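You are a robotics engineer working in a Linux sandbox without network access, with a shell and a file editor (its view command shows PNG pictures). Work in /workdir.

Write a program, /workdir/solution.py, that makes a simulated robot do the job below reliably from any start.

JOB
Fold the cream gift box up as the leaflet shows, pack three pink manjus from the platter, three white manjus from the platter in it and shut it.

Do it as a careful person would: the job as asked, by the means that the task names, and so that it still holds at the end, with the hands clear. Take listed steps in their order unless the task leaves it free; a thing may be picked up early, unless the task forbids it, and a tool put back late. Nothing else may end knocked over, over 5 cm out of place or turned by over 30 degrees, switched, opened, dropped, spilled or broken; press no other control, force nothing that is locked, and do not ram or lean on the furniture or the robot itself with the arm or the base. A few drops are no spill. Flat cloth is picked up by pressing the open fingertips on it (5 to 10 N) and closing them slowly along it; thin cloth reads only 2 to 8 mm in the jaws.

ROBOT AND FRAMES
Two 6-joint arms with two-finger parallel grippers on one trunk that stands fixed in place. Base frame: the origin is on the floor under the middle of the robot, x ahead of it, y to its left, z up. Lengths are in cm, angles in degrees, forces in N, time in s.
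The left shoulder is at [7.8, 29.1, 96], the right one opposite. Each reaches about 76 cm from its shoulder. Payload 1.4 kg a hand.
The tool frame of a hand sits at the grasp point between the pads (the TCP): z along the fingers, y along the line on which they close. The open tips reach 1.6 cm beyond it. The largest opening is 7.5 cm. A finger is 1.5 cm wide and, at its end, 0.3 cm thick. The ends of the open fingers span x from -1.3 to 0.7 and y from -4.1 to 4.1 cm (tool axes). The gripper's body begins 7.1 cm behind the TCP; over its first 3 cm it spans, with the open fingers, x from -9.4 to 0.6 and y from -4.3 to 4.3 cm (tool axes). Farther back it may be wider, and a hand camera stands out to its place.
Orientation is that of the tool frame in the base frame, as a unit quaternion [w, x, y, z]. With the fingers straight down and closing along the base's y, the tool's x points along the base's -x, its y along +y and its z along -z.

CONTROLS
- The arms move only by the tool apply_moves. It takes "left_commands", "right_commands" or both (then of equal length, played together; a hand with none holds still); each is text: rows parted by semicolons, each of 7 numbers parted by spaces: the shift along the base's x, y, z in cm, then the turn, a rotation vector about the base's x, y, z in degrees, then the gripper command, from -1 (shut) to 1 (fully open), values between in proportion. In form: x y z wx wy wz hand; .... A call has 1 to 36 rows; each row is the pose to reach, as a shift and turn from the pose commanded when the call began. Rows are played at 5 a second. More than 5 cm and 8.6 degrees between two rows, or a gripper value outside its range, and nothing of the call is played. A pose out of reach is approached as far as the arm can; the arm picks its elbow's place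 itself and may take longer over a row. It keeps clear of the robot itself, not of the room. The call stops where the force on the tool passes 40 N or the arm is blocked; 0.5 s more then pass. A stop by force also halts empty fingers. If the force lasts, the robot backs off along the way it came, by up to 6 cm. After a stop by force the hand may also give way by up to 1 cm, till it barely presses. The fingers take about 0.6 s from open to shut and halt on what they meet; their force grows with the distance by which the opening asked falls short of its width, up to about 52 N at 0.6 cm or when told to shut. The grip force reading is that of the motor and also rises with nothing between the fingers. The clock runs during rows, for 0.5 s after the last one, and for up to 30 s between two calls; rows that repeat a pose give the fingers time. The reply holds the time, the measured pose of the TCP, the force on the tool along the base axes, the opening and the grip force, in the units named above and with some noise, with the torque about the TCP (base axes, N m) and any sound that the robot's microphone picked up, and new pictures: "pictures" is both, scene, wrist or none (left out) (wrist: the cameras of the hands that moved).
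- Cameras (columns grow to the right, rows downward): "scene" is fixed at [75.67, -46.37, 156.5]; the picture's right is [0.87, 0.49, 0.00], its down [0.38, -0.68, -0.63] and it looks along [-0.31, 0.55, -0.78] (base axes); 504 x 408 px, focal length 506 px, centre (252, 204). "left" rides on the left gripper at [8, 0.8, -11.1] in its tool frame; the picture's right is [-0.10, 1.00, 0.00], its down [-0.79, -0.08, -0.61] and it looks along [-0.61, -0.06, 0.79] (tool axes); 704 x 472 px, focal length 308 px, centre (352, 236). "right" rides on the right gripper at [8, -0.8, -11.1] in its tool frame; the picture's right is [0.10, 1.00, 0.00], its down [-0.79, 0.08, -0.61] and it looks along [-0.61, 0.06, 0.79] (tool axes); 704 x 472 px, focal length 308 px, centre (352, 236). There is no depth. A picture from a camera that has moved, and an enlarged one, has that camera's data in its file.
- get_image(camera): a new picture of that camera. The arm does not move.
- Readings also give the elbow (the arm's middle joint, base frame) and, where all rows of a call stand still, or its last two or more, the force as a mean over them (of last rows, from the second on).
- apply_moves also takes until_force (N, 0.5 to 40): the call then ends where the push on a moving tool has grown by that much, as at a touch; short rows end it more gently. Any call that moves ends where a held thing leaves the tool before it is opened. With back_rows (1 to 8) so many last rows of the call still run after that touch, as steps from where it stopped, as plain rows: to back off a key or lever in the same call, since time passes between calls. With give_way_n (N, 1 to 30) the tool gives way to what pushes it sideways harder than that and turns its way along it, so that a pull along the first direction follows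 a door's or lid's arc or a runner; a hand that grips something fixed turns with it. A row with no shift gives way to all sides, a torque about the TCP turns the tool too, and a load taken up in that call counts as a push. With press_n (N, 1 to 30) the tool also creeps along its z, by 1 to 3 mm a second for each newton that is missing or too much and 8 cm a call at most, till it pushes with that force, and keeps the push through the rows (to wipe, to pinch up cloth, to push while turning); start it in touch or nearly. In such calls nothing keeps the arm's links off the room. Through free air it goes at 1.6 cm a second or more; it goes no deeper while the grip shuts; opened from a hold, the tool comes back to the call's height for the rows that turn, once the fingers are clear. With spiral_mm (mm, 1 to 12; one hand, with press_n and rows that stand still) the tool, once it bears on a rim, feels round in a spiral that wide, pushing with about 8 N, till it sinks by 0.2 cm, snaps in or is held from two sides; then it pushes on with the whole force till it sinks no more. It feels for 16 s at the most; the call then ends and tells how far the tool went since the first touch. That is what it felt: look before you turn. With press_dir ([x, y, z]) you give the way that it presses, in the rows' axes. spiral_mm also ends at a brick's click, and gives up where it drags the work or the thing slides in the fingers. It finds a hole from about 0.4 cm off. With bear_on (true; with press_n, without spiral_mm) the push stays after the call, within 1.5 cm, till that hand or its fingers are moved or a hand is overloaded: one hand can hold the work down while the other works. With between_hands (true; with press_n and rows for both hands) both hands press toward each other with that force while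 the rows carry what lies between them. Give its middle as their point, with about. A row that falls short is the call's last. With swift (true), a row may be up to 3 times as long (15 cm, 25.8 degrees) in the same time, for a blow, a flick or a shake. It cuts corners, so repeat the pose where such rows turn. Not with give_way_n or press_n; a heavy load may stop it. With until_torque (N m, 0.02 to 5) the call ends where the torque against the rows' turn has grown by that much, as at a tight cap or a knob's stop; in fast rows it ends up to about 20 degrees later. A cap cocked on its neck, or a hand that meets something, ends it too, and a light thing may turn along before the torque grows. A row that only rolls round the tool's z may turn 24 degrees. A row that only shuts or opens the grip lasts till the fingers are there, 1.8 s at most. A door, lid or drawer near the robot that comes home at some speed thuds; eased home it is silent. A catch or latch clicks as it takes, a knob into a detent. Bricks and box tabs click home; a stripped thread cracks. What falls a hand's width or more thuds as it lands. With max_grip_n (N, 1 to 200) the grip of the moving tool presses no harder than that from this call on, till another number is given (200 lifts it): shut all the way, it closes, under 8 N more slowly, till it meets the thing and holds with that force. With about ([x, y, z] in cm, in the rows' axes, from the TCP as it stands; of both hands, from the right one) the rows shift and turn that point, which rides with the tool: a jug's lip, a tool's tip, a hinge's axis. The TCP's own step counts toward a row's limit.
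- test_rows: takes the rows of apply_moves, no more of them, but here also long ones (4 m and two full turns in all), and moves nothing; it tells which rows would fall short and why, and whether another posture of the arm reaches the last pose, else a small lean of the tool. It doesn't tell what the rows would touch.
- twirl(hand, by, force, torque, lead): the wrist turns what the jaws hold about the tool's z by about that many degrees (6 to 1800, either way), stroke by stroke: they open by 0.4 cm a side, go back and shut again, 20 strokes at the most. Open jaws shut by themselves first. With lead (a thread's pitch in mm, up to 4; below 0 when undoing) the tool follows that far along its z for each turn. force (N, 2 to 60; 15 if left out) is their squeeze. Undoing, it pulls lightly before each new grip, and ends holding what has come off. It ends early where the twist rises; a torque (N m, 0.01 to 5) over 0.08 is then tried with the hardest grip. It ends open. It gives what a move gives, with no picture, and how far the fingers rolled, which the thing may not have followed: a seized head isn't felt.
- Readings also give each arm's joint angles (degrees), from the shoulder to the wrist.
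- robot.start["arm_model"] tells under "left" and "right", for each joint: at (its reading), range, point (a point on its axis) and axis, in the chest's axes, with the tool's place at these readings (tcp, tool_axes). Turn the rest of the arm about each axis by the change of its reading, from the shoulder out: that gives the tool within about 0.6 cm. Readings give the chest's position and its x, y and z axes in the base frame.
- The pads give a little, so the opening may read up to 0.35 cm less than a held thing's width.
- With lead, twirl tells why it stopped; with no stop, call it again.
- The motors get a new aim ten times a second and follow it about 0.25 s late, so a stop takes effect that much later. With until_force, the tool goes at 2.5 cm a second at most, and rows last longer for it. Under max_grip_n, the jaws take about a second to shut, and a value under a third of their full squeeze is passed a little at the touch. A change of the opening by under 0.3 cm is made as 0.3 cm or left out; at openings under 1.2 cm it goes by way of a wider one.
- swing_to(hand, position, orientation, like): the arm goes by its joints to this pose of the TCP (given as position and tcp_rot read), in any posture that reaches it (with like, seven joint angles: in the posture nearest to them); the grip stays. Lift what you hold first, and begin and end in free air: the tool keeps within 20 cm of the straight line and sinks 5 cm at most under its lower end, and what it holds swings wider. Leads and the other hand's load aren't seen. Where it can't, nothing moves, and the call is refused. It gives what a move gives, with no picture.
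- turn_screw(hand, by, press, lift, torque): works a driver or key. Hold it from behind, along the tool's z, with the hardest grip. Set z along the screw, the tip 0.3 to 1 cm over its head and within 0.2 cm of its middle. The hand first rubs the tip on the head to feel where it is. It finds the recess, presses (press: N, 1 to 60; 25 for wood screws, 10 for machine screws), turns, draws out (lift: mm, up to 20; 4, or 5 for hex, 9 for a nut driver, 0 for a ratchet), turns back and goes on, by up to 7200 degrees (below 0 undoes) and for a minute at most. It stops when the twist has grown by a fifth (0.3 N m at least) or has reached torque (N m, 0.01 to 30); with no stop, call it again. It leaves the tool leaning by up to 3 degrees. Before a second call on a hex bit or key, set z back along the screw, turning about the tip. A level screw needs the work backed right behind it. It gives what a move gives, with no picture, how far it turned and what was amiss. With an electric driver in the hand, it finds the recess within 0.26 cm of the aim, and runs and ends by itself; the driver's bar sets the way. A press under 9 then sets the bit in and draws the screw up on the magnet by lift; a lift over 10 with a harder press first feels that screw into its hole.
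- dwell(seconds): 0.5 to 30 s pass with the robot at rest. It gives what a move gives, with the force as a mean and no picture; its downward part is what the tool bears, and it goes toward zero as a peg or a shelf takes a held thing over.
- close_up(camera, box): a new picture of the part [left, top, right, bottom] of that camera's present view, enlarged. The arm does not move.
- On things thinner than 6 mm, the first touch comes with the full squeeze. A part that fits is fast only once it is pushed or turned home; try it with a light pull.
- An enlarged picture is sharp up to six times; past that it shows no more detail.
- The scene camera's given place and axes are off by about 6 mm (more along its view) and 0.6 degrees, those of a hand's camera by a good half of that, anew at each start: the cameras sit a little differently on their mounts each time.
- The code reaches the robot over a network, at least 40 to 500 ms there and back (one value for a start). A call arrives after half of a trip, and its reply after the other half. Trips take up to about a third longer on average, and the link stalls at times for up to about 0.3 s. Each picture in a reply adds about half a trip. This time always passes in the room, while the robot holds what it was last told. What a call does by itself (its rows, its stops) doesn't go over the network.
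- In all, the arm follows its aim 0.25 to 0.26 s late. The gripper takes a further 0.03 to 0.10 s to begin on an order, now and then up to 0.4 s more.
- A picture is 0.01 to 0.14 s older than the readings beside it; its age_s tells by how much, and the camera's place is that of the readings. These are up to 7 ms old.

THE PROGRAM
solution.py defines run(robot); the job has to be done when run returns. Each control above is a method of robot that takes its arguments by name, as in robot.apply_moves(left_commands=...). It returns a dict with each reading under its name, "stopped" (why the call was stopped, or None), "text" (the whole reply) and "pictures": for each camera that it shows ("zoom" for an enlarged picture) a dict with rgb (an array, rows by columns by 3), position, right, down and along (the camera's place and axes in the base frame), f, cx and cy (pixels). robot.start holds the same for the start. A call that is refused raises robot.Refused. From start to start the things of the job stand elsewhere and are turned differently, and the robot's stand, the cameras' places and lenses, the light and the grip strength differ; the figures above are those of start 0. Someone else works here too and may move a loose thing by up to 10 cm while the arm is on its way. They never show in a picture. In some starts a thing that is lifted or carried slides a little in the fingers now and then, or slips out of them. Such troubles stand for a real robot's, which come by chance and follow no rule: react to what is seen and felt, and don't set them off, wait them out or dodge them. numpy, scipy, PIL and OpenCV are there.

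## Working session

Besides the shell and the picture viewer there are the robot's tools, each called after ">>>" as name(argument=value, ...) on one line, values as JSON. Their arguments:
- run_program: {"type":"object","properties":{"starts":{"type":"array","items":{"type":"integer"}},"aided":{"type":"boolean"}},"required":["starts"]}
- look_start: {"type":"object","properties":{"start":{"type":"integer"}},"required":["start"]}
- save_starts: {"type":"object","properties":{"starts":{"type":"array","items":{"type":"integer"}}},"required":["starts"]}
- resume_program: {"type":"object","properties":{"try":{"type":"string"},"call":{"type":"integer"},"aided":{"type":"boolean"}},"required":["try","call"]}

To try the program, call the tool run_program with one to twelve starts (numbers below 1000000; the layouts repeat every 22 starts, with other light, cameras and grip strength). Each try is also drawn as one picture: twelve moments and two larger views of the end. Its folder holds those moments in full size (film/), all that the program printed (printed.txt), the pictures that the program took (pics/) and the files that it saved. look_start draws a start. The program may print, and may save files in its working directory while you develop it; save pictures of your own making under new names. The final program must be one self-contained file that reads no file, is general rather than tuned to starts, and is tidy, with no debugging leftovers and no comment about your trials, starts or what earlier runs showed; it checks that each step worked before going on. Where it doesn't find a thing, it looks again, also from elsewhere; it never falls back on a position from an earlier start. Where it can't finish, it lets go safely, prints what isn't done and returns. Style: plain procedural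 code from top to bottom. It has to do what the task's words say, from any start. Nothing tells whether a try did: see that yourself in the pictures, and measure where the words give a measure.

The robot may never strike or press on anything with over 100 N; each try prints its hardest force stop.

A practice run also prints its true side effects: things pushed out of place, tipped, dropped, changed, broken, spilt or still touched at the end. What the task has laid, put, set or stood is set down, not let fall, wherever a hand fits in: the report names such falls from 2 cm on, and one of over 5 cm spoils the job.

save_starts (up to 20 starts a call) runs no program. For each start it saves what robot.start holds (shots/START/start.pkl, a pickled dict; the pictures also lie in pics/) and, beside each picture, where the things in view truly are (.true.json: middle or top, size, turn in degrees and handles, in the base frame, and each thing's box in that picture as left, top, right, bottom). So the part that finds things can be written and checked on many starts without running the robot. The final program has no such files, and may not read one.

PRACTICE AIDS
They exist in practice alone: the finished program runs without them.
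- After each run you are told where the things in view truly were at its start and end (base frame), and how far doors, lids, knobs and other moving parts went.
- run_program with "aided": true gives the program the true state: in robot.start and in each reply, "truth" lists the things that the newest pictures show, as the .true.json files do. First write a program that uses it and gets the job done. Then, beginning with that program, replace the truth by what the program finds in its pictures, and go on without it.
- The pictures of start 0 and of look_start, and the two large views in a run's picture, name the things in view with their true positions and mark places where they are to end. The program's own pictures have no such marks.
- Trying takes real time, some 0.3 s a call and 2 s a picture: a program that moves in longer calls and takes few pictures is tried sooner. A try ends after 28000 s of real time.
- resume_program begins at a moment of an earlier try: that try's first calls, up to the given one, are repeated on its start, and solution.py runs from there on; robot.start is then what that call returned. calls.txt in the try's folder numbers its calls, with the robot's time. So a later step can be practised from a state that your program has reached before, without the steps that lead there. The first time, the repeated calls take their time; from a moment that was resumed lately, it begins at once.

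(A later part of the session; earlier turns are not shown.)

```bash
cd /workdir; cat src/1_core.py src/2_box.py
```

```text
"""Fold a mailer gift box from its flat blank, pack six manjus in it and shut it.

Lengths are in cm, angles in degrees and forces in N. The box frame has its origin on the table
under the middle of the base panel, with x to the box's right and y from its front to its lid.
"""
import re
from functools import lru_cache
from itertools import product

import numpy as np
import cv2
from scipy.ndimage import map_coordinates
from scipy.optimize import least_squares
from scipy.spatial.distance import cdist
from scipy.spatial.transform import Rotation

HANDS = ('left', 'right')
OTHER = {'left': 'right', 'right': 'left'}
SIDE = {'left': 1, 'right': -1}
TABLE = 72.0
JOINTS = [0, 1, 3, 4, 5, 6]
CHEST = np.array([0.0, 0.0, 96.0])
LAG = np.array([0.33, 0.8, 0.45, 0.35, 0.45, 0.3])
GIVE = np.degrees(1 / np.array([80.0, 80.0, 80.0, 10.0, 10.0, 10.0]))
MASSES = np.triu(np.ones((6, 6)))[:, 1:] * [0.137, 0.098, 0.044, 0.039, 0.088]
MASS_PLACES = (np.eye(6)[1:] + np.eye(6)[[2, 3, 3, 4, 5]]) / 2
TIP = np.array([0.0, 0.0, 1.6])
UP = np.array([0.0, 0.0, 1.0])
SKEW = np.cross(np.eye(3), np.eye(3)[:, None]).reshape(3, 9)
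BEARING = np.array([[1, 1, 0], [-1, 1, 0], [0, 0, 2 ** 0.5]]) / 2 ** 0.5  # the box's axes when both arms reach it best
S = {}  # all that is known of the robot and the things on the table


class Trouble(Exception):
    """A step that could not be done."""


class Slip(Trouble):
    """What lay between the fingers has left them."""


# ---------------------------------------------------------------- geometry

def unit(v):
    v = np.array(v, float)
    return v / np.sqrt(dot(v, v))[..., None]


def dot(a, b):
    return (a * b).sum(-1)


def cross(a, b):
    return apply(skew(a), b)


def skew(v):
    return (v @ SKEW).reshape(*v.shape[:-1], 3, 3)


def apply(R, v):
    return (R @ np.asarray(v, float)[..., None])[..., 0]


def turn(v):
    """Rotation matrices of rotation vectors in degrees."""
    v = np.radians(v)
    K, a = skew(v), np.sqrt(dot(v, v) + 1e-16)[..., None, None]
    return np.eye(3) + np.sin(a) / a * K + 2 * (np.sin(a / 2) / a) ** 2 * K @ K


def rotvec(R):
    v = np.array([R[2, 1] - R[1, 2], R[0, 2] - R[2, 0], R[1, 0] - R[0, 1]]) / 2
    sine, cosine = np.sqrt(v @ v), (R[0, 0] + R[1, 1] + R[2, 2] - 1) / 2
    if cosine < -0.9:
        return np.degrees(Rotation.from_matrix(R).as_rotvec())
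    return np.degrees(v * np.arctan2(sine, cosine) / max(sine, 1e-15))


def frame(z, x):
    """Tool axes from the fingers' direction and a hint for its x axis."""
    z = unit(z)
    x = unit(x - z * dot(z, x)[..., None])
    return np.stack([x, cross(z, x), z + 0 * x], -1)


# ---------------------------------------------------------------- arm model

def chain(h, q):
    """Nominal TCP, tool axes, joint points and joint axes at one or many sets of angles."""
    m = S['arm'][h]
    R = turn(m['axis'] * (q - m['at'])[..., None])
    for j in range(1, 6):
        R[..., j, :, :] = R[..., j - 1, :, :] @ R[..., j, :, :]
    links = apply(R, np.diff(m['point'], axis=0, append=[m['tcp']]))
    ends = CHEST + m['point'][0] + np.cumsum(links, -2)
    return ends[..., 5, :], R[..., 5, :, :] @ m['axes'], ends - links, apply(R, m['axis'])


def gravity_torques(O, P, A):
    centres = MASS_PLACES @ P
    centres[..., 4, :] += 4 * O[..., 2]
    return cross(A, MASSES @ centres - MASSES.sum(1)[:, None] * P)[..., 2] * -1


def true_chain(h, q, cal=None):
    """As chain, with the joint offsets, the sag and the mounting found by calibration."""
    c = S['cal'][h] if cal is None else cal
    T, O, P, A = chain(h, q + c[0:6] + c[6:12] * gravity_torques(*chain(h, q)[1:]))
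    R, pivot = turn(c[12:15]), np.array([40.0, 15.0, 72.0])
    shift = pivot + c[15:18] - R @ pivot
    return (T + O @ c[18:21]) @ R.T + shift, R @ O, P @ R.T + shift, A @ R.T


def solve(h, p, R, q, model=true_chain, rounds=40):
    """Joint angles for a TCP pose, and how far they fall short of it."""
    lo, hi = S['arm'][h]['range']
    for _ in range(rounds):
        T, O, P, A = model(h, q)
        e = np.r_[p - T, 20 * np.radians(rotvec(R @ O.T))]
        if np.abs(e).max() < 0.005:
            break
        J = np.r_[cross(A, T - P).T, 20 * A.T]
        d = np.degrees(np.linalg.solve(J.T @ J + 0.3 * np.eye(6), J.T @ e))
        q = np.clip(q + d * min(1, 25 / np.abs(d).max()), lo + 1.5, hi - 1.5)
    return q, np.abs(e).max()


def joints(h):
    """Measured joint angles, with the play of the first joint taken off."""
    q = np.array(S['reply'][h + '_joint angles'])[JOINTS]
    q[0] -= 0.16 * np.tanh((S['sent'][h][0] - q[0]) / 0.1)
    return q


def pose(h):
    """Where the middle between the fingertips truly is, and the tool's axes."""
    T, O = true_chain(h, joints(h))[:2]
    return T + O @ TIP, O


# ---------------------------------------------------------------- motion

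def begin(robot):
    S.update(robot=robot, reply=robot.start, arm={}, cal={}, mount={}, sent={}, command={}, aim={}, grip={},
             lag={}, push={}, things={}, manjus=[], angle={}, attempt=0, clicks=0, slack=1.2, holder=None,
             unsure=set(), dice=np.random.default_rng(1))
    for h in HANDS:
        m = robot.start['arm_model'][h]
        part = {k: np.array(m[k], float)[JOINTS] for k in ('at', 'point', 'axis', 'range')}
        S['arm'][h] = dict(at=part['at'], point=part['point'], axis=unit(part['axis']),
                           range=part['range'].T, tcp=np.array(m['tcp']),
                           axes=Rotation.from_matrix(np.array(m['tool_axes']).T).as_matrix())
        S['cal'][h] = CAL_MEAN.copy()
        S['grip'][h] = 7.5
        restart(h)


def restart(h, measured=None):
    """Take the measured pose as the commanded one, as the robot does at a stop."""
    S['sent'][h] = np.array(S['reply'][h + '_joint angles'])[JOINTS] if measured is None else measured
    S['command'][h] = chain(h, S['sent'][h])[:2]
    S['aim'][h] = S['sent'][h].copy()
    S['lag'][h], S['push'][h] = np.zeros(6), np.zeros(3)


def reset_command(h):
    """A stop leaves the commanded pose known only roughly; in free air, tell the robot what it is to be."""
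    if h in S['unsure']:
        S['unsure'].remove(h)
        p, R = S['command'][h]
        call('swing_to', hand=h, position=p.tolist(), orientation=np.roll(Rotation.from_matrix(R).as_quat(), 1).tolist(),
             like=list(S['reply'][h + '_joint angles']))
        print('   reset', h, miss(h))  #D


def call(name, **arguments):
    try:
        reply = getattr(S['robot'], name)(**arguments)
    except S['robot'].Refused as refusal:
        raise Trouble('%s was refused: %s' % (name, refusal))
    if 'left_position' in reply:
        S['reply'] = reply
    S['clicks'] += sum(heard.count('click') for heard in re.findall(r'heard.*', reply['text']))
    return reply


def aim(h):
    """The fingertip pose that the hand was last sent to."""
    T, O = true_chain(h, S['aim'][h])[:2]
    return T + O @ TIP, O


def way(p=None, R=None, gap=None, push=None, **angle):
    """A waypoint: fingertip place, tool axes, opening and a force to exert. None keeps the last."""
    return dict(p=None if p is None else np.array(p, float), R=R, gap=gap, push=push, angle=angle)


def plan(paths, speed=3.0, spin=6.0):
    """Rows of joint angles, opening and force that lead through the waypoints of each hand."""
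    rows = {h: [] for h in paths}
    last = {h: (*aim(h), S['grip'][h], S['push'][h], S['aim'][h]) for h in paths}
    for i in range(max(len(v) for v in paths.values())):
        goal, n = {}, 1
        for h, path in paths.items():
            w = path[i] if i < len(path) else way()
            goal[h] = [old if w[k] is None else w[k] for k, old in zip(('p', 'R', 'gap', 'push'), last[h])]
            n = max(n, np.linalg.norm(goal[h][0] - last[h][0]) / speed,
                    np.linalg.norm(rotvec(goal[h][1] @ last[h][1].T)) / spin,
                    np.linalg.norm(np.subtract(goal[h][3], last[h][3])) / 2.0)
        n = int(np.ceil(n - 1e-3))
        for h in paths:
            p0, R0, gap0, push0, q = last[h]
            p1, R1, gap1, push1 = goal[h]
            for f in np.arange(1, n + 1) / n:
                R = turn(f * rotvec(R1 @ R0.T)) @ R0
                q, short = solve(h, p0 + f * (p1 - p0) - R @ TIP, R, q)
                if short > 0.3:
                    raise Trouble('the %s hand cannot reach %s' % (h, np.round(p1, 1)))
                rows[h].append((q, gap0 + f * (gap1 - gap0), push0 + f * (np.array(push1) - push0)))
            last[h] = (p1, R1, gap1, np.array(push1, float), q)
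    return rows


def led(h, q, push):
    """The joint angles to ask for so that the soft joints exert a force at q."""
    T, O, P, A = chain(h, q)
    lo, hi = S['arm'][h]['range']
    torque = apply(cross(A, (T + O @ TIP)[..., None, :] - P), push) / 100
    return np.clip(q + torque * (GIVE + S['cal'][h][6:12]), lo + 1.1, hi - 1.1)


def asked(rows):
    """What to ask for in each row: the joints are led by their friction and force, in steps that a row allows."""
    last = {h: {key: S[key][h] for key in ('aim', 'lag', 'command')} for h in rows}
    for row in zip(*rows.values()):
        goal = {}
        for h, (q, gap, push) in zip(rows, row):
            lag = np.clip(last[h]['lag'] + 4 * (q - last[h]['aim']), -LAG, LAG)
            sent = led(h, q, push) + lag
            goal[h] = dict(sent=sent, aim=q, lag=lag, grip=gap, push=push, command=chain(h, sent)[:2])
        steps = {h: between(last[h]['command'], goal[h]['command']) for h in rows}
        n = int(max(max(np.linalg.norm(shift) / 4.8, np.linalg.norm(spin) / 8.3) for shift, spin in steps.values())) + 1
        for f in np.arange(1, n + 1) / n:
            yield {h: dict(goal[h], command=(last[h]['command'][0] + f * shift, turn(f * spin) @ last[h]['command'][1]))
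                   for h, (shift, spin) in steps.items()}
        last = goal


def between(start, end):
    """The shift and the turn from one pose to another."""
    return end[0] - start[0], rotvec(end[1] @ start[1].T)


def play(rows, hold=0, **options):
    """Send planned rows, and keep track of what the robot takes as commanded."""
    waiting = list(asked({h: r + r[-1:] * hold for h, r in rows.items()}))
    while waiting:
        batch, commands = waiting[:36], {}
        for h in rows:
            lines = [np.r_[(*between(S['command'][h], row[h]['command']), np.clip(row[h]['grip'] / 3.75 - 1, -1, 1))] for row in batch]
            commands[h + '_commands'] = '; '.join(' '.join('%.3f' % v for v in line) for line in lines)
        lagging = {h: np.array(S['reply'][h + '_joint angles'])[JOINTS] - S['aim'][h] for h in rows}
        aims = [dict(S['aim'])] * 3 + [{h: row[h]['aim'] for h in rows} for row in batch]
        reply = call('apply_moves', pictures='none', **commands, **options)
        short = re.search(r'out of reach[^:]*: rows? (\d+).*?short by ([\d.]+) cm and ([\d.]+)', reply['text'])
        slip = re.search(r'row (\d+).*held thing left', reply['stopped'] or '')
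        played = int((slip or short).group(1)) if slip or short else len(batch)
        for h in rows:
            for key, value in batch[played - 1][h].items():
                S[key][h] = value
            if reply['stopped']:
                restart(h, aims[played][h] + lagging[h] if slip else None)
                S['unsure'].add(h)
        if slip:
            raise Slip('what was held has left the fingers')
        if reply['stopped'] or (short and float(short.group(2)) + float(short.group(3)) / 5 > S['slack']):
            raise Trouble('the move ended early: %s' % (reply['stopped'] or 'out of reach'))
        waiting = waiting[played:]


def move(speed=3.0, spin=6.0, hold=0, options=None, **paths):
    """Lead one hand or both through waypoints, at so many cm and degrees a row."""
    paths = {h: w if isinstance(w, list) else [w] for h, w in paths.items()}
    if paths:
        play(plan(paths, speed, spin), hold, **(options or {}))


def miss(h):
    """How far the fingertips are from where they were sent."""
    return aim(h)[0] - pose(h)[0]


def settle(h, within=0.25):
    """Take out what friction has left of a free hand's error."""
    p, R = aim(h)
    for _ in range(3):
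        error = p - pose(h)[0]
        if np.linalg.norm(error) < within or np.linalg.norm(error) > 1.5:
            return
        move(hold=1, **{h: way(aim(h)[0] + 0.7 * error, R)})


# ---------------------------------------------------------------- calibration
# joint offsets, sag per N m, base turn and shift, tool shift, camera turn and shift
CAL_MEAN = np.r_[np.zeros(6), 0, 0.05, 0.03, 0.52, 0.6, 0, 0, -0.9, 0, 0, 0, 0.3, np.zeros(9)]
CAL_SPREAD = np.r_[1, 1, 1, 1.5, 1.5, 4, 1e-3, 0.02, 0.04, 0.1, 0.3, 1e-3, [0.6] * 3, [0.8] * 3, [0.1] * 3, [0.35] * 3, [0.35] * 3]


def camera_pose(h, q, cal=None):
    c = S['cal'][h] if cal is None else cal
    T, O = true_chain(h, q, c)[:2]
    R, t = S['mount'][h]
    return O @ turn(c[21:24]) @ R, T + O @ (t + c[24:27])


# ---------------------------------------------------------------- the box

def mirror(outline):
    return [(-x, y) for x, y in outline][::-1]


WALL = [(10.15, -7.35), (15.2, -7.35), (15.2, 7.35), (10.15, 7.35)]
BACK_EAR = [(10.45, 7.35), (15.0, 7.35), (15.0, 11.25), (14.0, 13.2), (10.45, 13.2)]
FRONT_EAR = [(x, -y) for x, y in BACK_EAR][::-1]
WING = [(9.75, 13.35), (10.55, 13.65), (11.75, 14.55), (13.05, 16.3), (13.95, 18.15), (13.95, 24.75), (9.75, 26.35)]
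TAB = [(3.95, -18.22), (3.95, -18.52), (7.2, -18.52), (7.2, -18.22), (9.55, -18.22), (9.85, -13.44)]
SLOT = [(3.75, -7.15), (7.4, -7.15), (7.4, -6.69), (3.75, -6.69)]
# The flat blank: parent, a point on the crease, its axis and the outline of the base, the right and left sides,
# their back and front ears, the front wall, wall top and inner wall, the back wall, the lid, its wings and its flap.
PANELS = {
    'base': (None, (0, 7.65), (-1, 0), [(-10.15, -7.65), (10.15, -7.65), (10.15, 7.65), (-10.15, 7.65)]),
    'rs': ('base', (10.15, 0), (0, -1), WALL),
    'ls': ('base', (-10.15, 0), (0, 1), mirror(WALL)),
    'rbe': ('rs', (0, 7.33), (1, 0), BACK_EAR),
    'lbe': ('ls', (0, 7.33), (1, 0), mirror(BACK_EAR)),
    'rfe': ('rs', (0, -7.33), (-1, 0), FRONT_EAR),
    'lfe': ('ls', (0, -7.33), (-1, 0), mirror(FRONT_EAR)),
    'fw': ('base', (0, -7.65), (-1, 0), [(-10.25, -12.75), (10.25, -12.75), (10.25, -7.65), (-10.25, -7.65)]),
    'wt': ('fw', (0, -12.75), (-1, 0), [(-9.85, -13.44), (9.85, -13.44), (9.85, -12.75), (-9.85, -12.75)]),
    'iw': ('wt', (0, -13.44), (-1, 0), mirror(TAB) + TAB),
    'bw': ('base', (0, 7.65), (1, 0), [(-10.15, 7.65), (10.15, 7.65), (10.15, 12.78), (-10.15, 12.78)]),
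    'l': ('bw', (0, 12.78), (1, 0), [(-9.75, 12.78), (9.75, 12.78), (9.75, 27.1), (-9.75, 27.1)]),
    'rlw': ('l', (9.75, 0), (0, -1), WING),
    'llw': ('l', (-9.75, 0), (0, 1), mirror(WING)),
    'lf': ('l', (0, 27.1), (1, 0), [(-9.2, 27.1), (9.2, 27.1), (8.05, 31.35), (-8.05, 31.35)]),
}
TITLES = {'rs': 'right side', 'ls': 'left side', 'rbe': 'right back ear', 'lbe': 'left back ear',
          'rfe': 'right front ear', 'lfe': 'left front ear', 'rlw': 'right wing', 'llw': 'left wing', 'lf': 'tuck flap'}
MIDDLES = {name: np.r_[(np.min(v[3], 0) + np.max(v[3], 0)) / 2, 0.15] for name, v in PANELS.items()}
HALVES = np.array([np.r_[np.ptp(v[3], axis=0) / 2, 0.15] for v in PANELS.values()])


def panel_poses(angle):
    """For each panel, the turn and shift that take its flat place to its folded one (box frame)."""
    poses = {}
    for name, (parent, point, axis, _) in PANELS.items():
        R, t = poses.get(parent, (np.eye(3), np.zeros(3)))
        hinge, Rh = np.array([*point, 0.15]), turn(np.array([*axis, 0.0]) * angle.get(name, 0.0))
        poses[name] = R @ Rh, t + R @ (hinge - Rh @ hinge)
    return poses


def strip_at(fw, total):
    """The front wall's angle, with a total bend shared out between the two creases of the wall top."""
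    top = np.interp(total, [-20, 0, 130, 180], [-5, 0, 12, 66])
    return dict(fw=fw, wt=top, iw=total - top)


def on_panel(name, x, y, **changes):
    """A point in the middle of the card and the panel's axes, in the base frame."""
    R, t = panel_poses({**S['angle'], **changes})[name]
    o, B = S['box']
    return o + B @ (R @ [x, y, 0.15] + t), B @ R


def W(x, y, z):
    """A point of the box frame in the base frame."""
    return S['box'][0] + V(x, y, z)


def V(x, y, z):
    """A direction of the box frame in the base frame."""
    return apply(S['box'][1], [x, y, z])


def leaning(z, camera):
    """Tool axes from the directions of the fingers and of the camera's side, in the box frame."""
    return frame(V(*z), V(*camera))


def touching(R, edge, normal, outward, depth):
    """Fingertip place at which the shut fingers, reaching over a panel's edge by depth, touch its face; and the point of touch."""
    tips = np.array([(x, y, 0) for x in (0.6, -0.55) for y in (0.22, -0.22)]) @ R.T
    rays = np.array([(x, y, -1) for x in (0, -0.9) for y in (0.175, -0.175)]) @ R.T
    sunk = -depth - (tips @ outward).min()
    length = np.clip(-(tips @ outward + sunk) / np.maximum(rays @ outward, 1e-3), 0, 4)
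    corners = np.r_[tips, tips + length[:, None] * rays]
    first = corners[np.argmax(corners @ normal)]
    place = edge + sunk * outward - (0.15 + first @ normal) * normal
    return place, place + first
```

```bash
cd /workdir; cat src/3_room.py src/6_pack.py
```

```text
# ---------------------------------------------------------------- the hand as balls (x, [y,] z, radius in tool axes)
FINGER = np.array([(0.45, 1.45, 0.11), (-0.4, 1.45, 0.11), (0.3, 0, 0.25), (-1.7, 0, 0.25), (0.25, -1.3, 0.37),
                   (-1.3, -1.3, 0.37), (-2.8, -1.3, 0.37), (0, -3, 0.7), (-2, -3, 0.7), (-3.9, -3, 0.7),
                   (-0.5, -5.9, 1.2), (-2.5, -5.5, 1.2), (-4.5, -5.1, 1.2), (-6.5, -5.7, 1.1), (-8.5, -6.2, 1.0)])
HAND = np.array([(x, s * r, z, r) for s in (1, -1) for x, z, r in FINGER]
                + [(x, y, -8.2, 1.3) for x in (-0.5, -3, -5.7, -8.3) for y in (-3.2, -1.1, 1.1, 3.2)]
                + [(-4.4, 0, z, 3.0) for z in (-11, -14, -17, -20)] + [(-7.8, 0, -10.3, 1.4)]
                + [(x, y, -8.2, 1.0) for x in (-1.5, -7.3) for y in (-4.7, 4.7)]
                + [(x, 0, -12.3, 0.8) for x in (0, 2, 4, 6)] + [(8.7, 0, -12.2, 1.9)])
ON_FINGER = np.arange(len(HAND) + 6) < 2 * len(FINGER)
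SLIDE = np.outer(np.sign(HAND[:, 1]) * (1 * ON_FINGER[:-6] - (np.abs(HAND[:, 1]) > 4.5)), [0, 0.5, 0])
MARGIN = np.r_[np.where(HAND[:, 2] < -10.5, 1.0, 1.8), [1.0] * 6]
RADII = np.r_[HAND[:, 3], 3.8, 4.0, 4.5, 4.5, 5, 5]
BULK = [10, 14, 25, 29, 30, 33, 42, 45, 47, 49, 56, 59, 60, 61, 63]


def balls(h, q, gap, model=true_chain):
    """Centres of the balls that make up the hand and the forearm."""
    T, O, P, _ = model(h, q)
    local = HAND[:, :3] + np.asarray(gap)[..., None, None] * SLIDE
    wrist, z = P[..., 4, :], O[..., 2]
    motor = wrist + 2 * unit(cross(z, cross(wrist - P[..., 5, :], z)))
    forearm = P[..., 3:4, :] + np.linspace(0, 1, 5)[:, None] * (P[..., 2:3, :] - P[..., 3:4, :])
    return np.concatenate([T[..., None, :] + local @ O.swapaxes(-1, -2), motor[..., None, :], forearm], -2)


def box_distance(points, half):
    d = np.maximum(np.abs(points) - half, 0)
    return np.sqrt(dot(d, d))


# ---------------------------------------------------------------- finding room
BAR = np.array([(4, 0, 83.9), (12, 42, 2.4)])
WHY = [0]  #D


def radial(h, p):
    return unit((p - [6, SIDE[h] * 30, 0]) * [1, 1, 0])


def tool(h, p, pitch, side=0, roll=0):
    """Tool axes pitched away from the shoulder, leant sideways and rolled."""
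    r = radial(h, p)
    return turn(side * r) @ turn(-pitch * cross(UP, r)) @ frame(-UP, -r) @ turn(np.multiply.outer(roll, UP))


def rough_posture(h, p, R):
    """Joint angles for fingertip poses by the arm's plain geometry, or None where it is too short."""
    wrist, z = p + R @ [-4.4, 0, -18.3], R[..., 2]
    r = radial(h, wrist)
    across = cross(UP, r)
    link = unit(z - across * dot(z, across)[..., None])
    d = wrist - 7.4 * link - [6, SIDE[h] * 30, 96] - 2 * r
    cosine = (dot(d, d) - 26.4 ** 2 - 25.2 ** 2) / (2 * 26.4 * 25.2)
    if np.abs(cosine).max() > 0.985:
        return None
    bend = np.arccos(cosine)
    shoulder = np.arctan2(dot(d, r), d[..., 2]) - np.arctan2(25.2 * np.sin(bend), 26.4 + 25.2 * cosine)
    pitch = np.arctan2(dot(link, r), link[..., 2]) % (2 * np.pi)
    axis = cross(link, across)
    q = np.stack([-SIDE[h] * np.arctan2(r[..., 1], r[..., 0]), shoulder, bend + 0.24, pitch - shoulder - bend - 0.24,
                  np.arccos(-SIDE[h] * dot(z, across)),
                  -SIDE[h] * np.arctan2(dot(R[..., 1], axis), -dot(R[..., 0], axis))], -1)
    return np.degrees(q) - S['cal'][h][:6]


def posture(h, p, R, spare=5.0):
    """Joint angles for fingertip poses, or None where one of them is out of reach."""
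    lo, hi = S['arm'][h]['range']
    q = rough_posture(h, p, R)
    if q is None or np.any(q < lo - 5) or np.any(q > hi + 5):
        return None
    T, O = true_chain(h, q)[:2]
    q = rough_posture(h, 2 * p - T - O @ TIP, R @ O.swapaxes(-1, -2) @ R)
    return q if q is not None and np.all(q > lo + spare) and np.all(q < hi - spare) else None


@lru_cache(maxsize=512)
def slabs(angles):
    """Axes and middles of the panels in the box frame."""
    poses = panel_poses(dict(angles))
    return np.array([R for R, _ in poses.values()]), np.array([t + R @ MIDDLES[k] for k, (R, t) in poses.items()])


def clearance(h, q, gap, angles=({},), touch=(), push=None):
    """The room that the arm has to the robot, the table and the things on it at each posture; and its balls."""
    true, asked = balls(h, q, gap), balls(h, q if push is None else led(h, q, push), gap, chain)
    free = {False: -RADII, True: 99 * ON_FINGER - RADII}
    room = {'robot': np.minimum(box_distance(asked - BAR[0], BAR[1]) - MARGIN, box_distance(true - BAR[0], BAR[1]) - 0.5) - RADII,
            'post': (box_distance(asked - [6, SIDE[h] * 30, 91], [1.5, 1.5, 5]) - 5.2 - RADII)[:, :-2],
            'table': true[..., 2] - TABLE + free['table' in touch]}
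    for name, (centre, axes, half) in S['things'].items():
        room[name] = box_distance((true - centre) @ axes, half) + free[name in touch]
    if S['manjus']:
        d = true[:, :, None] - np.array([m['at'] for m in S['manjus']])
        beside = np.maximum(np.hypot(d[..., 0], d[..., 1]) - 0.9, 0)
        room['manjus'] = np.hypot(beside, d[..., 2]).min(-1) - 1.4 - RADII
    room = {name: r.min(-1) for name, r in room.items()}
    if 'box' in S:
        o, B = S['box']
        R, t = map(np.array, zip(*[slabs(tuple({**S['angle'], **angle}.items())) for angle in angles]))
        away = box_distance((((true - o) @ B)[:, None] - t[:, :, None]) @ R, HALVES[:, None]) - RADII
        flat = (R[..., 2, 2] > 0.99) & (t[..., 2] < 0.5) & ('table' in touch)
        away += 99 * (flat | [name in touch for name in PANELS])[..., None] * ON_FINGER
        room.update(zip(PANELS, away.min(-1).T))
    WHY[0] = min((r.min(), k) for k, r in room.items())  #D
    return np.min(list(room.values()), 0), np.array([true, asked])


def apart(a, b, some=slice(None)):
    """The room between two arms, for each posture of the second."""
    a, b, r = a[:, :, some], b[:, :, some], RADII[some]
    gaps = [(cdist(b[i].reshape(-1, 3), a[i].reshape(-1, 3)) - np.tile(r, a.shape[1])).min(1) for i in (0, 1)]
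    return (np.minimum(gaps[0] - 0.7, gaps[1] - 1.5).reshape(-1, len(r)) - r).min(1)


def rate(h, path, touch):
    """The least room along a path, and the balls that the arm fills on it."""
    q = posture(h, np.array([w['p'] for w in path]), np.array([w['R'] for w in path]))
    if q is None:
        return -99.0, None
    push = np.array([np.zeros(3) if w['push'] is None else w['push'] for w in path])
    room, filled = clearance(h, q, [w['gap'] for w in path], [w['angle'] for w in path], touch, push)
    return room.min(), filled


def ranked(options, enough=1.5, keep=200):
    """Options (cost, hand, path, what may be touched) that have room, best first by room less cost."""
    found = []
    for cost, h, path, touch in sorted(options, key=lambda o: o[0]):
        room, filled = rate(h, path, touch)
        if room > -0.3:
            cost += 0.5 * min(S['attempt'], 2) * S['dice'].random()
            found.append(dict(cost=cost, hand=h, path=path, room=min(room, enough), balls=filled))
            found[-1]['why'] = WHY[0]  #D
        if len(found) >= keep:
            break
    return sorted(found, key=lambda o: o['cost'] - o['room'])


def choose(options, what):
    found = ranked(options)
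    if not found:
        raise Trouble('no room to ' + what)
    debug(what, found[0])  #D
    return found[0]


def choose_pair(options, helpers, what, extra=lambda a, b: 0.0):
    """The best working path together with a place for the other hand."""
    best, support = (-99.0,), {}
    for a in ranked(options):
        h = OTHER[a['hand']]
        if h not in support:
            support[h] = ranked(helpers(h), keep=600)
        if a['room'] - a['cost'] <= best[0] or not support[h]:
            continue
        bounds = apart(a['balls'][:, ::-3], np.stack([b['balls'][:, -2] for b in support[h]], 1), BULK)
        for b, bound in zip(support[h], bounds):
            room, cost = min(a['room'], b['room']), a['cost'] + b['cost']
            if bound > -0.3 and min(room, bound) - cost > best[0] and min(room, bound) - cost - extra(a, b) > best[0]:
                room = min(room, apart(a['balls'], b['balls'][:, -3:]).min())
                if room > -0.3:
                    best = max(best, (room - cost - extra(a, b), a, b), key=lambda o: o[0])
    if len(best) == 1:
        raise Trouble('no room to ' + what)
    debug(what, *best[1:])  #D
    return best[1:]


def joint_rows(h, stops, gap):
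    """Rows that lead through the given joint angles."""
    rows = []
    for a, b in zip(stops, stops[1:]):
        marks = [chain(h, a + f * (b - a)) for f in np.linspace(0, 1, 5)]
        steps = max(max(np.linalg.norm(u[0] - v[0]) / 3.0, np.linalg.norm(rotvec(u[1] @ v[1].T)) / 6.0)
                    for u, v in zip(marks, marks[1:]))
        n = max(1, int(np.ceil(4 * steps)))
        rows += [(a + f * (b - a), gap, np.zeros(3)) for f in np.arange(1, n + 1) / n]
    return rows


def exact(h, p, R):
    q = posture(h, p, R, spare=2.0)
    if q is not None:
        q, short = solve(h, p - R @ TIP, R, q)
        if short < 0.1:
            return q
    return None


def route(h, goal, gap):
    """Rows that lead to the given joint angles with the most room, and by how much they graze something."""
    start, k, dice = S['aim'][h], OTHER[h], S['dice']
    other = clearance(k, S['aim'][k][None], S['grip'][k], push=S['push'][k])[1]
    lo, hi = S['arm'][h]['range']

    def raised(q, height):
        T, R = true_chain(h, q)[:2]
        p = T + R @ TIP
        rise = max(0.0, TABLE + height - p[2])
        found = (exact(h, p + rise * UP - back * rise * radial(h, p), R) for back in (0.0, 0.5, 1.0) if rise)
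        return [q for q in found if q is not None][:1]

    def judged(stops):
        rows = joint_rows(h, [start] + stops + [goal], gap)
        room, filled = clearance(h, np.array([start] + [row[0] for row in rows]), gap)
        room, steps = np.minimum(room, apart(other, filled)), 0.4 * np.arange(len(room))
        lack = np.maximum(np.minimum(2.0, np.minimum(room[0] + steps, room[-1] + steps[::-1])) - room, 0)
        return dict(cost=lack.max() + 0.1 * lack.sum() + 0.01 * len(rows), lack=lack.max(), stops=stops, rows=rows,
                    graze=min(room[0], room[-1], 0) - room.min())

    best = judged([])
    for via, height in product(([], [exact(h, *parked(h))]), (8, 12, 17, 23)):
        if best['lack'] > 0.2:
            best = min(best, judged(raised(start, height) + via + raised(goal, height)), key=lambda o: o['cost'])
    for _ in range(250):
        if best['lack'] > 0.3:
            stops, i = list(best['stops']), dice.integers(len(best['stops']) + 1)
            a, b = ([start] + stops + [goal])[i:i + 2]
            moved = i < len(stops) and dice.random() < 0.6
            q = b if moved else a + dice.random() * (b - a)
            stops[i:i + moved] = [np.clip(q + dice.normal(size=6) * dice.random() * [8, 8, 10, 14, 16, 25], lo + 3, hi - 3)]
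            best = min(best, judged(stops), key=lambda o: o['cost'])
    if best['lack'] > 0.5: print('   travel lack', h, round(best['lack'], 1), round(best['graze'], 1))  #D
    return best['rows'], best['graze']


def travel(h, p, R, gap=None, check=None, graze=0.3):
    """Bring a hand through free air to a fingertip pose, with a check shortly before it is there."""
    goal = exact(h, p, R)
    if goal is None:
        raise Trouble('the %s hand cannot reach %s' % (h, np.round(p, 1)))
    if S['push'][h].any():
        move(**{h: way(push=np.zeros(3))})
    rows, grazes = route(h, goal, S['grip'][h] if gap is None else gap)
    if grazes > graze:
        raise Trouble('no free way for the %s hand' % h)
    if check:
        T, O = true_chain(h, np.array([row[0] for row in rows]))[:2]
        far = max(1, np.sum(np.linalg.norm(T + O @ TIP - p, axis=1) > 3))
        play({h: rows[:far]})
        check()
        rows = rows[far:]
    play({h: rows})


def parked(h, aside=0.0):
    p = np.array([28.0, 48, 88] if h == 'left' else [24.0, -44, 88]) + aside * np.array([-14, 10 * SIDE[h], 3])
    return p, tool(h, p, 15)


def park(*hands, aside=0.0):
    for h in hands:
        if np.linalg.norm(aim(h)[0] - parked(h, aside)[0]) > 1:
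            travel(h, *parked(h, aside), graze=2.0)
        reset_command(h)


def withdraw():
    """Stop pushing, let go of the card and take the hands away, last the one that holds the box down."""
    def press(h):
        if not S['push'][h].any():
            move(**{h: way(push=-10 * UP)})

    def ease(h):
        (p, R), gap = pose(h), S['reply'][h + '_finger_gap']
        wide = min(7.5, gap + (4 if holder else 2)) * (gap > 0.15)
        if p[2] < TABLE + 14 or S['push'][h].any():
            move(speed=1.0, hold=3, **{h: way(p, R, wide, np.zeros(3))})

    def lift(h):
        p, R = aim(h)
        rise = np.clip(TABLE + 11 - p[2], 2, 8)
        ends = [p + rise * (unit(UP - R[:, 2]) - back * radial(h, p)) for back in (0, 0.3, 0.6)]
        for end in [end for end in ends if p[2] < TABLE + 14 and exact(h, end, R) is not None][:1]:
            move(speed=1.0, **{h: way(end)})

    holder, S['holder'], S['slack'] = S['holder'], None, 6.0
    first, second = sorted(HANDS, key=lambda h: (h == holder, -pose(h)[0][2]))
    steps = [(press if holder else ease, second), (ease, first), (lift, first), (park, first)]
    for step, h in steps + [(ease, second)] * bool(holder) + [(lift, second), (park, second), (park, first)]:
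        try:
            step(h)
        except Trouble as trouble:
            print('While withdrawing: %s' % trouble)
    S['slack'] = 1.2


# ---------------------------------------------------------------- packing
GRIP_POINT = np.array([-0.25, 0.0, -0.9])
SLOTS = {'pink': [(0, -3.0), (-6.0, -3.0), (6.0, -3.0)], 'white': [(0, 3.2), (-6.0, 3.2), (6.0, 3.2)]}
CARRY_HEIGHT = TABLE + 7.8


def grips(h, centre, gap, touch):
    """Ways to stand over a manju with level jaws, each a path from the carrying height down to it."""
    options = []
    for bearing, pitch in product(range(-90, 91, 15), (-15, 0, 10, 20, 27, 34, 40, 45, 49, 52)):
        ahead = turn(bearing * UP) @ radial(h, centre)
        R = turn(-pitch * cross(UP, ahead)) @ frame(-UP, -ahead)
        p = centre + 0.2 * UP - R @ GRIP_POINT
        path = [way(p + rise * UP, R, gap) for rise in (CARRY_HEIGHT - centre[2], 3, 1.5, 0)]
        options.append((abs(bearing) / 150 + abs(pitch) / 80, h, path, touch))
    return ranked(options, enough=0.8)


def pitch_of(way_in):
    return np.degrees(np.arcsin(-way_in['path'][0]['R'][2, 0]))


def free_places(colour):
    """Places on the floor of the box for a manju, with the cost of each."""
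    inside = [m['at'] for m in S['manjus'] if in_box(m['at'])]
    places = []
    for row in SLOTS:
        for i, (x, y) in enumerate(SLOTS[row]):
            shifts = sorted(product(np.arange(-1, 1.1, 0.5), repeat=2), key=lambda d: np.hypot(*d))
            spots = [W(x + dx, y + dy, 1.7) for dx, dy in shifts if abs(x + dx) < 6.6 and -3.6 < y + dy < 3.8]
            spots = [p for p in spots if all(np.linalg.norm(p - q) > 5.2 for q in inside)]
            if spots:
                places.append((3 * (row != colour) + 0.5 * (i > 0), spots[0]))
    return sorted(places, key=lambda o: o[0])[:3]


def set_down(h, path, above):
    """Lower the manju along a path till it stands, let go of it and rise again."""
    move(speed=1.0, hold=1, **{h: [dict(w, p=w['p'] + above * UP, gap=0.0) for w in path[1:3]]})
    settle(h)
    move(speed=0.5, hold=1, **{h: way(aim(h)[0] - 1.4 * UP)}); show('set', [h])  #S
    held = S['reply'][h + '_finger_gap'] > 3.4
    move(hold=3, **{h: way(gap=path[0]['gap'])})
    move(speed=1.0, options=dict(max_grip_n=200), **{h: [way(aim(h)[0] + 1.5 * UP), path[1], path[0]]})
    if not held:
        raise Trouble('the manju has slipped out')


def transfer(manju):
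    """Take a manju gently, carry it low over the wall and set it down in the box."""
    S['manjus'] = [m for m in S['manjus'] if m is not manju]
    try:
        plans = []
        for h in HANDS:
            picks = grips(h, manju['at'], 5.9 if in_box(manju['at']) else 7.0, ('table', 'platter'))
            for cost, place in free_places(manju['colour']) if picks else ():
                for a, b in product(picks, grips(h, place, 5.7, ('table',))):
                    tilt = abs(pitch_of(a) - pitch_of(b))
                    plans.append((cost + a['cost'] + b['cost'] - 3 * (a['room'] + b['room']) + tilt / 12 + 9 * (tilt > 25),
                                  tilt, a, b, place))
    finally:
        S['manjus'].append(manju)
    if not plans:
        raise Trouble('the manju is out of reach')
    _, tilt, a, b, place = min(plans, key=lambda o: o[0])
    debug('pack', a, b)  #D
    h, down, over = a['hand'], a['path'], b['path']
    travel(h, down[0]['p'], down[0]['R'], down[0]['gap'])
    move(speed=1.5, hold=1, **{h: down[1]})
    shift = (sight_manju(h, manju) - manju['at']) * [1, 1, 0]
    if np.linalg.norm(shift) > 1.3:
        raise Trouble('the manju has been moved')
    down = [dict(w, p=w['p'] + shift) for w in down]
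    move(speed=1.0, hold=1, **{h: down[1:3]})
    settle(h)
    move(speed=0.7, hold=1, **{h: way(aim(h)[0] + down[3]['p'] - down[2]['p'])}); show('down', [h])  #S
    move(hold=8, options=dict(max_grip_n=3.5), **{h: way(gap=0.0)}); show('grip', [h])  #S
    if not 3.4 < S['reply'][h + '_finger_gap'] < 5.2:
        move(speed=1.5, **{h: [way(gap=down[0]['gap']), way(), way(), down[0]]})
        raise Trouble('the manju is not in the jaws')
    low = down[3]['p'][2] - pose(h)[0][2]
    move(speed=1.5, spin=5, **{h: [dict(down[0], gap=0.0), dict(over[0], gap=0.0)]})
    try:
        confirm_box()
    except Trouble:
        move(speed=1.5, spin=5, **{h: dict(down[0], gap=0.0)})
        set_down(h, down, -low)
        raise
    set_down(h, over, 1.6 * np.sin(np.radians(tilt)) - low)
    manju.update(at=place, packed=True)
    try: sight_manju(h, manju)  #D
    except Trouble: pass  #D
    park(h)


def pack(colour):
    def left():
        return sorted((m for m in S['manjus'] if m['colour'] == colour and not m['packed']),
                      key=lambda m: (not in_box(m['at']), (m['at'] @ BEARING)[1]))

    def step():
        manju = left()[S['attempt'] // 2 % len(left())]
        slots = [W(x, y, 1.7) for row in SLOTS.values() for x, y in row]
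        if not manju['seen']:
            park(*HANDS, aside=1.0)
        elif np.linalg.norm(slots - manju['at'], axis=1).min() < 0.9:
            manju['packed'] = True
        else:
            transfer(manju)

    for count in (2, 1, 0):
        persist('pack a %s manju' % colour, lambda: len(left()) <= count, step, (), lambda: bring(20, 32), tries=6)


# ---------------------------------------------------------------- shutting

def tucking(x, R):
    """Waypoints of a fingertip that bends the flap in and goes down with it behind the front wall."""
    flap, path = angle('lf'), []
    for lid, bend in ((64, flap - 30), (64, flap), (64, (flap + 112) / 2), (64, 112), (70, 112), (75, 108)):
        p, P = on_panel('lf', x, 30.0, bw=90, l=lid, lf=bend)
        p = p - 0.25 * P[:, 2]
        path.append(way(p, R, 0.0, 0.07 * max(0, bend - flap) * unit(W(x, 7.65, 5.3) - p)))
    return path + [way(W(x, -10.5, 7.5), R, 0.0, np.zeros(3))]


def tuckers(h):
    """Ways for a hand to pin the front wall while the lid comes over, and then to tuck the flap."""
    options = []
    for x, pitch, slant, flip in product((0, 1.5, 3), (0.85, 1.1), (-0.3, 0, 0.3), (-1, 1)):
        R = leaning((slant, pitch, -1), (flip, 0, 0))
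        seat = finger(R, UP, W(x, -6.7, 5.3), 1.8, -9 * UP)
        path = [way(seat['p'] + V(0, y, z), R, 1.8, np.zeros(3)) for y, z in ((-2.5, 2.5), (-0.1, 0.8))] + [seat]
        path.append(dict(path[1], p=path[1]['p'] + V(0, -1, 0.4)))
        path += [way(W(x, y, z), R, 0.0, np.zeros(3)) for y, z in ((-10.3, 6.3), (-10.8, 10))]
        options.append((abs(x) / 5 + abs(slant) * 2 + 1.1 - pitch, h, path + tucking(x, R), ('fw', 'wt', 'iw', 'rfe', 'lfe')))
    return options


def astride(x, pitch, flip, lid, force):
    """A waypoint with one open finger behind the back wall and the other on the lid."""
    slope = np.radians(90 - lid)
    R = leaning((pitch, -np.tan(slope + np.arcsin(1.5 * np.cos(slope) / 7.6)), -1), (flip, 0, 0))
    return finger(R, V(0, 1, 0), W(x, 7.85, 4.0), 7.4, force * V(0, -np.sin(slope), -np.cos(slope)), bw=90, l=lid)


def lid_swings():
    """Ways for the left hand to swing the lid over and to end astride its crease."""
    back, lid = angle('bw'), min(angle('l'), 47)
    states = [dict(bw=a, l=b) for a, b in np.linspace((back, lid), (90, lid + 8), 2 + int(max(0, 90 - back)) // 10)]
    states += [dict(bw=90, l=a) for a in np.linspace(lid + 8, 56, 2 + int(48 - lid) // 10)[1:]]
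    depths = [0.5, 2.5, 3, 9.8] if lid < 20 else [7, 7, 7, 9.8]
    options = []
    for x, pitch, lean, flip in product((0, 1.5, 3), (0, 0.2, 0.4, 0.6, 0.8), (0.15, 0.3, 0.5), (-1, 1)):
        path = []
        for state in states:
            total = state['bw'] + state['l']
            edge, P = on_panel('l', x, 27.25, **state)
            fingers = pitch * np.interp(total, [60, 150], [1, 0.6]), -np.interp(total, [30, 80, 146], [lean, 0.55, 0.7]), -1
            R = leaning(fingers, (flip, 0, 0))
            p = touching(R, edge, P[:, 2], P[:, 1], np.interp(total, [20, 70, 115, 146], depths))[0]
            path.append(finger(R, V(0, -1, 0), p, np.interp(total, [100, 146], [0, 7.4]), 1.3 * P[:, 2], **state))
        shutting = [astride(x, 0.6 * pitch, flip, l, force) for l, force in ((64, 1.5), (70, 2), (77, 5), (90, 10))]
        behind = dict(shutting[0], p=shutting[0]['p'] + V(0, 1.6, -0.6), push=-1.5 * UP)
        before = dict(path[0], p=path[0]['p'] + V(0, 2.5, 0), push=np.zeros(3))
        path = [dict(before, p=before['p'] + 3 * UP), before] + path + [behind] + shutting
        options.append((abs(x) / 10 + pitch + 2 * (0.5 - lean), 'left', path, ('l', 'lf', 'bw')))
    return options


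def shut_lid():
    def offset(a, b):
        return abs((a['path'][-1]['p'] - b['path'][-1]['p']) @ V(1, 0, 0))

    def backing(w, tuck):
        return dict(w, push=w['push'] - 0.6 * tuck['push'] * [1, 1, 0])

    a, b = choose_pair(lid_swings(), tuckers, 'shut the lid', offset)
    h, path, k, pin = a['hand'], a['path'], b['hand'], b['path']
    travel(k, pin[0]['p'], pin[0]['R'], pin[0]['gap'], confirm_box)
    move(speed=0.7, hold=1, **{k: pin[1:3]}); show('seat', [k])  #S
    travel(h, path[0]['p'], path[0]['R'], path[0]['gap'])
    move(speed=1.0, **{h: path[1:3]})
    for w in path[3:-3]:
        move(speed=0.7, hold=1, **{h: w})
        if miss(h) @ unit(w['push']) > 1.3:
            raise Trouble('the lid sticks')
    show('lid', [h])  #D
    move(speed=0.7, **{k: pin[3:6]})
    place_box((W(0, -miss(h) @ V(0, 1, 0), 0), S['box'][1]))
    tuck = tucking((pin[2]['p'] - W(0, 0, 0)) @ V(1, 0, 0), pin[2]['R'])
    move(speed=0.5, **{k: tuck[:2]})
    move(speed=0.4, hold=1, **{k: tuck[2:4], h: [backing(path[-4], w) for w in tuck[2:4]]}); show('tuck')  #S
    move(speed=0.3, hold=1, **{k: tuck[4:6], h: [backing(w, t) for w, t in zip(path[-3:], tuck[4:6])]}); show('in')  #S
    move(speed=0.4, hold=1, **{k: way(push=np.zeros(3)), h: path[-2]})
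    move(speed=0.7, **{k: tuck[6]})
    S['angle'].update(bw=90, l=80, lf=95)
    park(k)
    box, S['angle'], _ = glance(S['box'], ('l', 'lf'))
    place_box(box)
    inside = (on_panel('lf', 0, 31.35)[0] - W(0, -7.2, 0)) @ V(0, 1, 0) > 0
    if inside:
        move(speed=0.5, hold=1, **{h: path[-1]})
        move(hold=2, **{h: way(push=-14 * UP)}); show('press', [h])  #S
        call('dwell', seconds=8)
        S['angle'].update(l=90, lf=88)
        move(speed=0.5, **{h: [way(push=np.zeros(3)), way(aim(h)[0] + V(0, 0.5, 4))]})
    else:
        move(speed=0.7, **{h: [dict(w, push=np.zeros(3)) for w in path[-3:-10:-1]] + [way(path[-9]['p'] + V(0, 9, 2))]})
        S['angle'].update(bw=50, l=40, lf=70)
    park(h)
    call('dwell', seconds=5)


def is_shut():
    return angle('bw') > 82 and angle('l') > 83 and angle('lf') > 78 and min(angle('rlw'), angle('llw')) > 80


# ---------------------------------------------------------------- the job

def run(robot):
    steps = [('find the things and calibrate the arms', survey),
             ('fold the tray', fold_tray),
             ('fold the back wall, the wings and the flap', fold_lid),
             ('pack the pink manjus', lambda: pack('pink')),
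             ('pack the white manjus', lambda: pack('white')),
             ('shut the box', lambda: persist('shut the lid', is_shut, shut_lid, ('bw', 'l', 'lf'), lambda: bring(20, 32), 4))]
    begin(robot)
    steps = resumed(robot, steps)  #D
    for i, (_, step) in enumerate(steps):
        try:
            step()
        except Trouble as trouble:
            withdraw()
            print('Stopped: %s. Not done: %s.' % (trouble, '; '.join(what for what, _ in steps[i:])))
            return
    print('The box is folded, packed and shut.')
```

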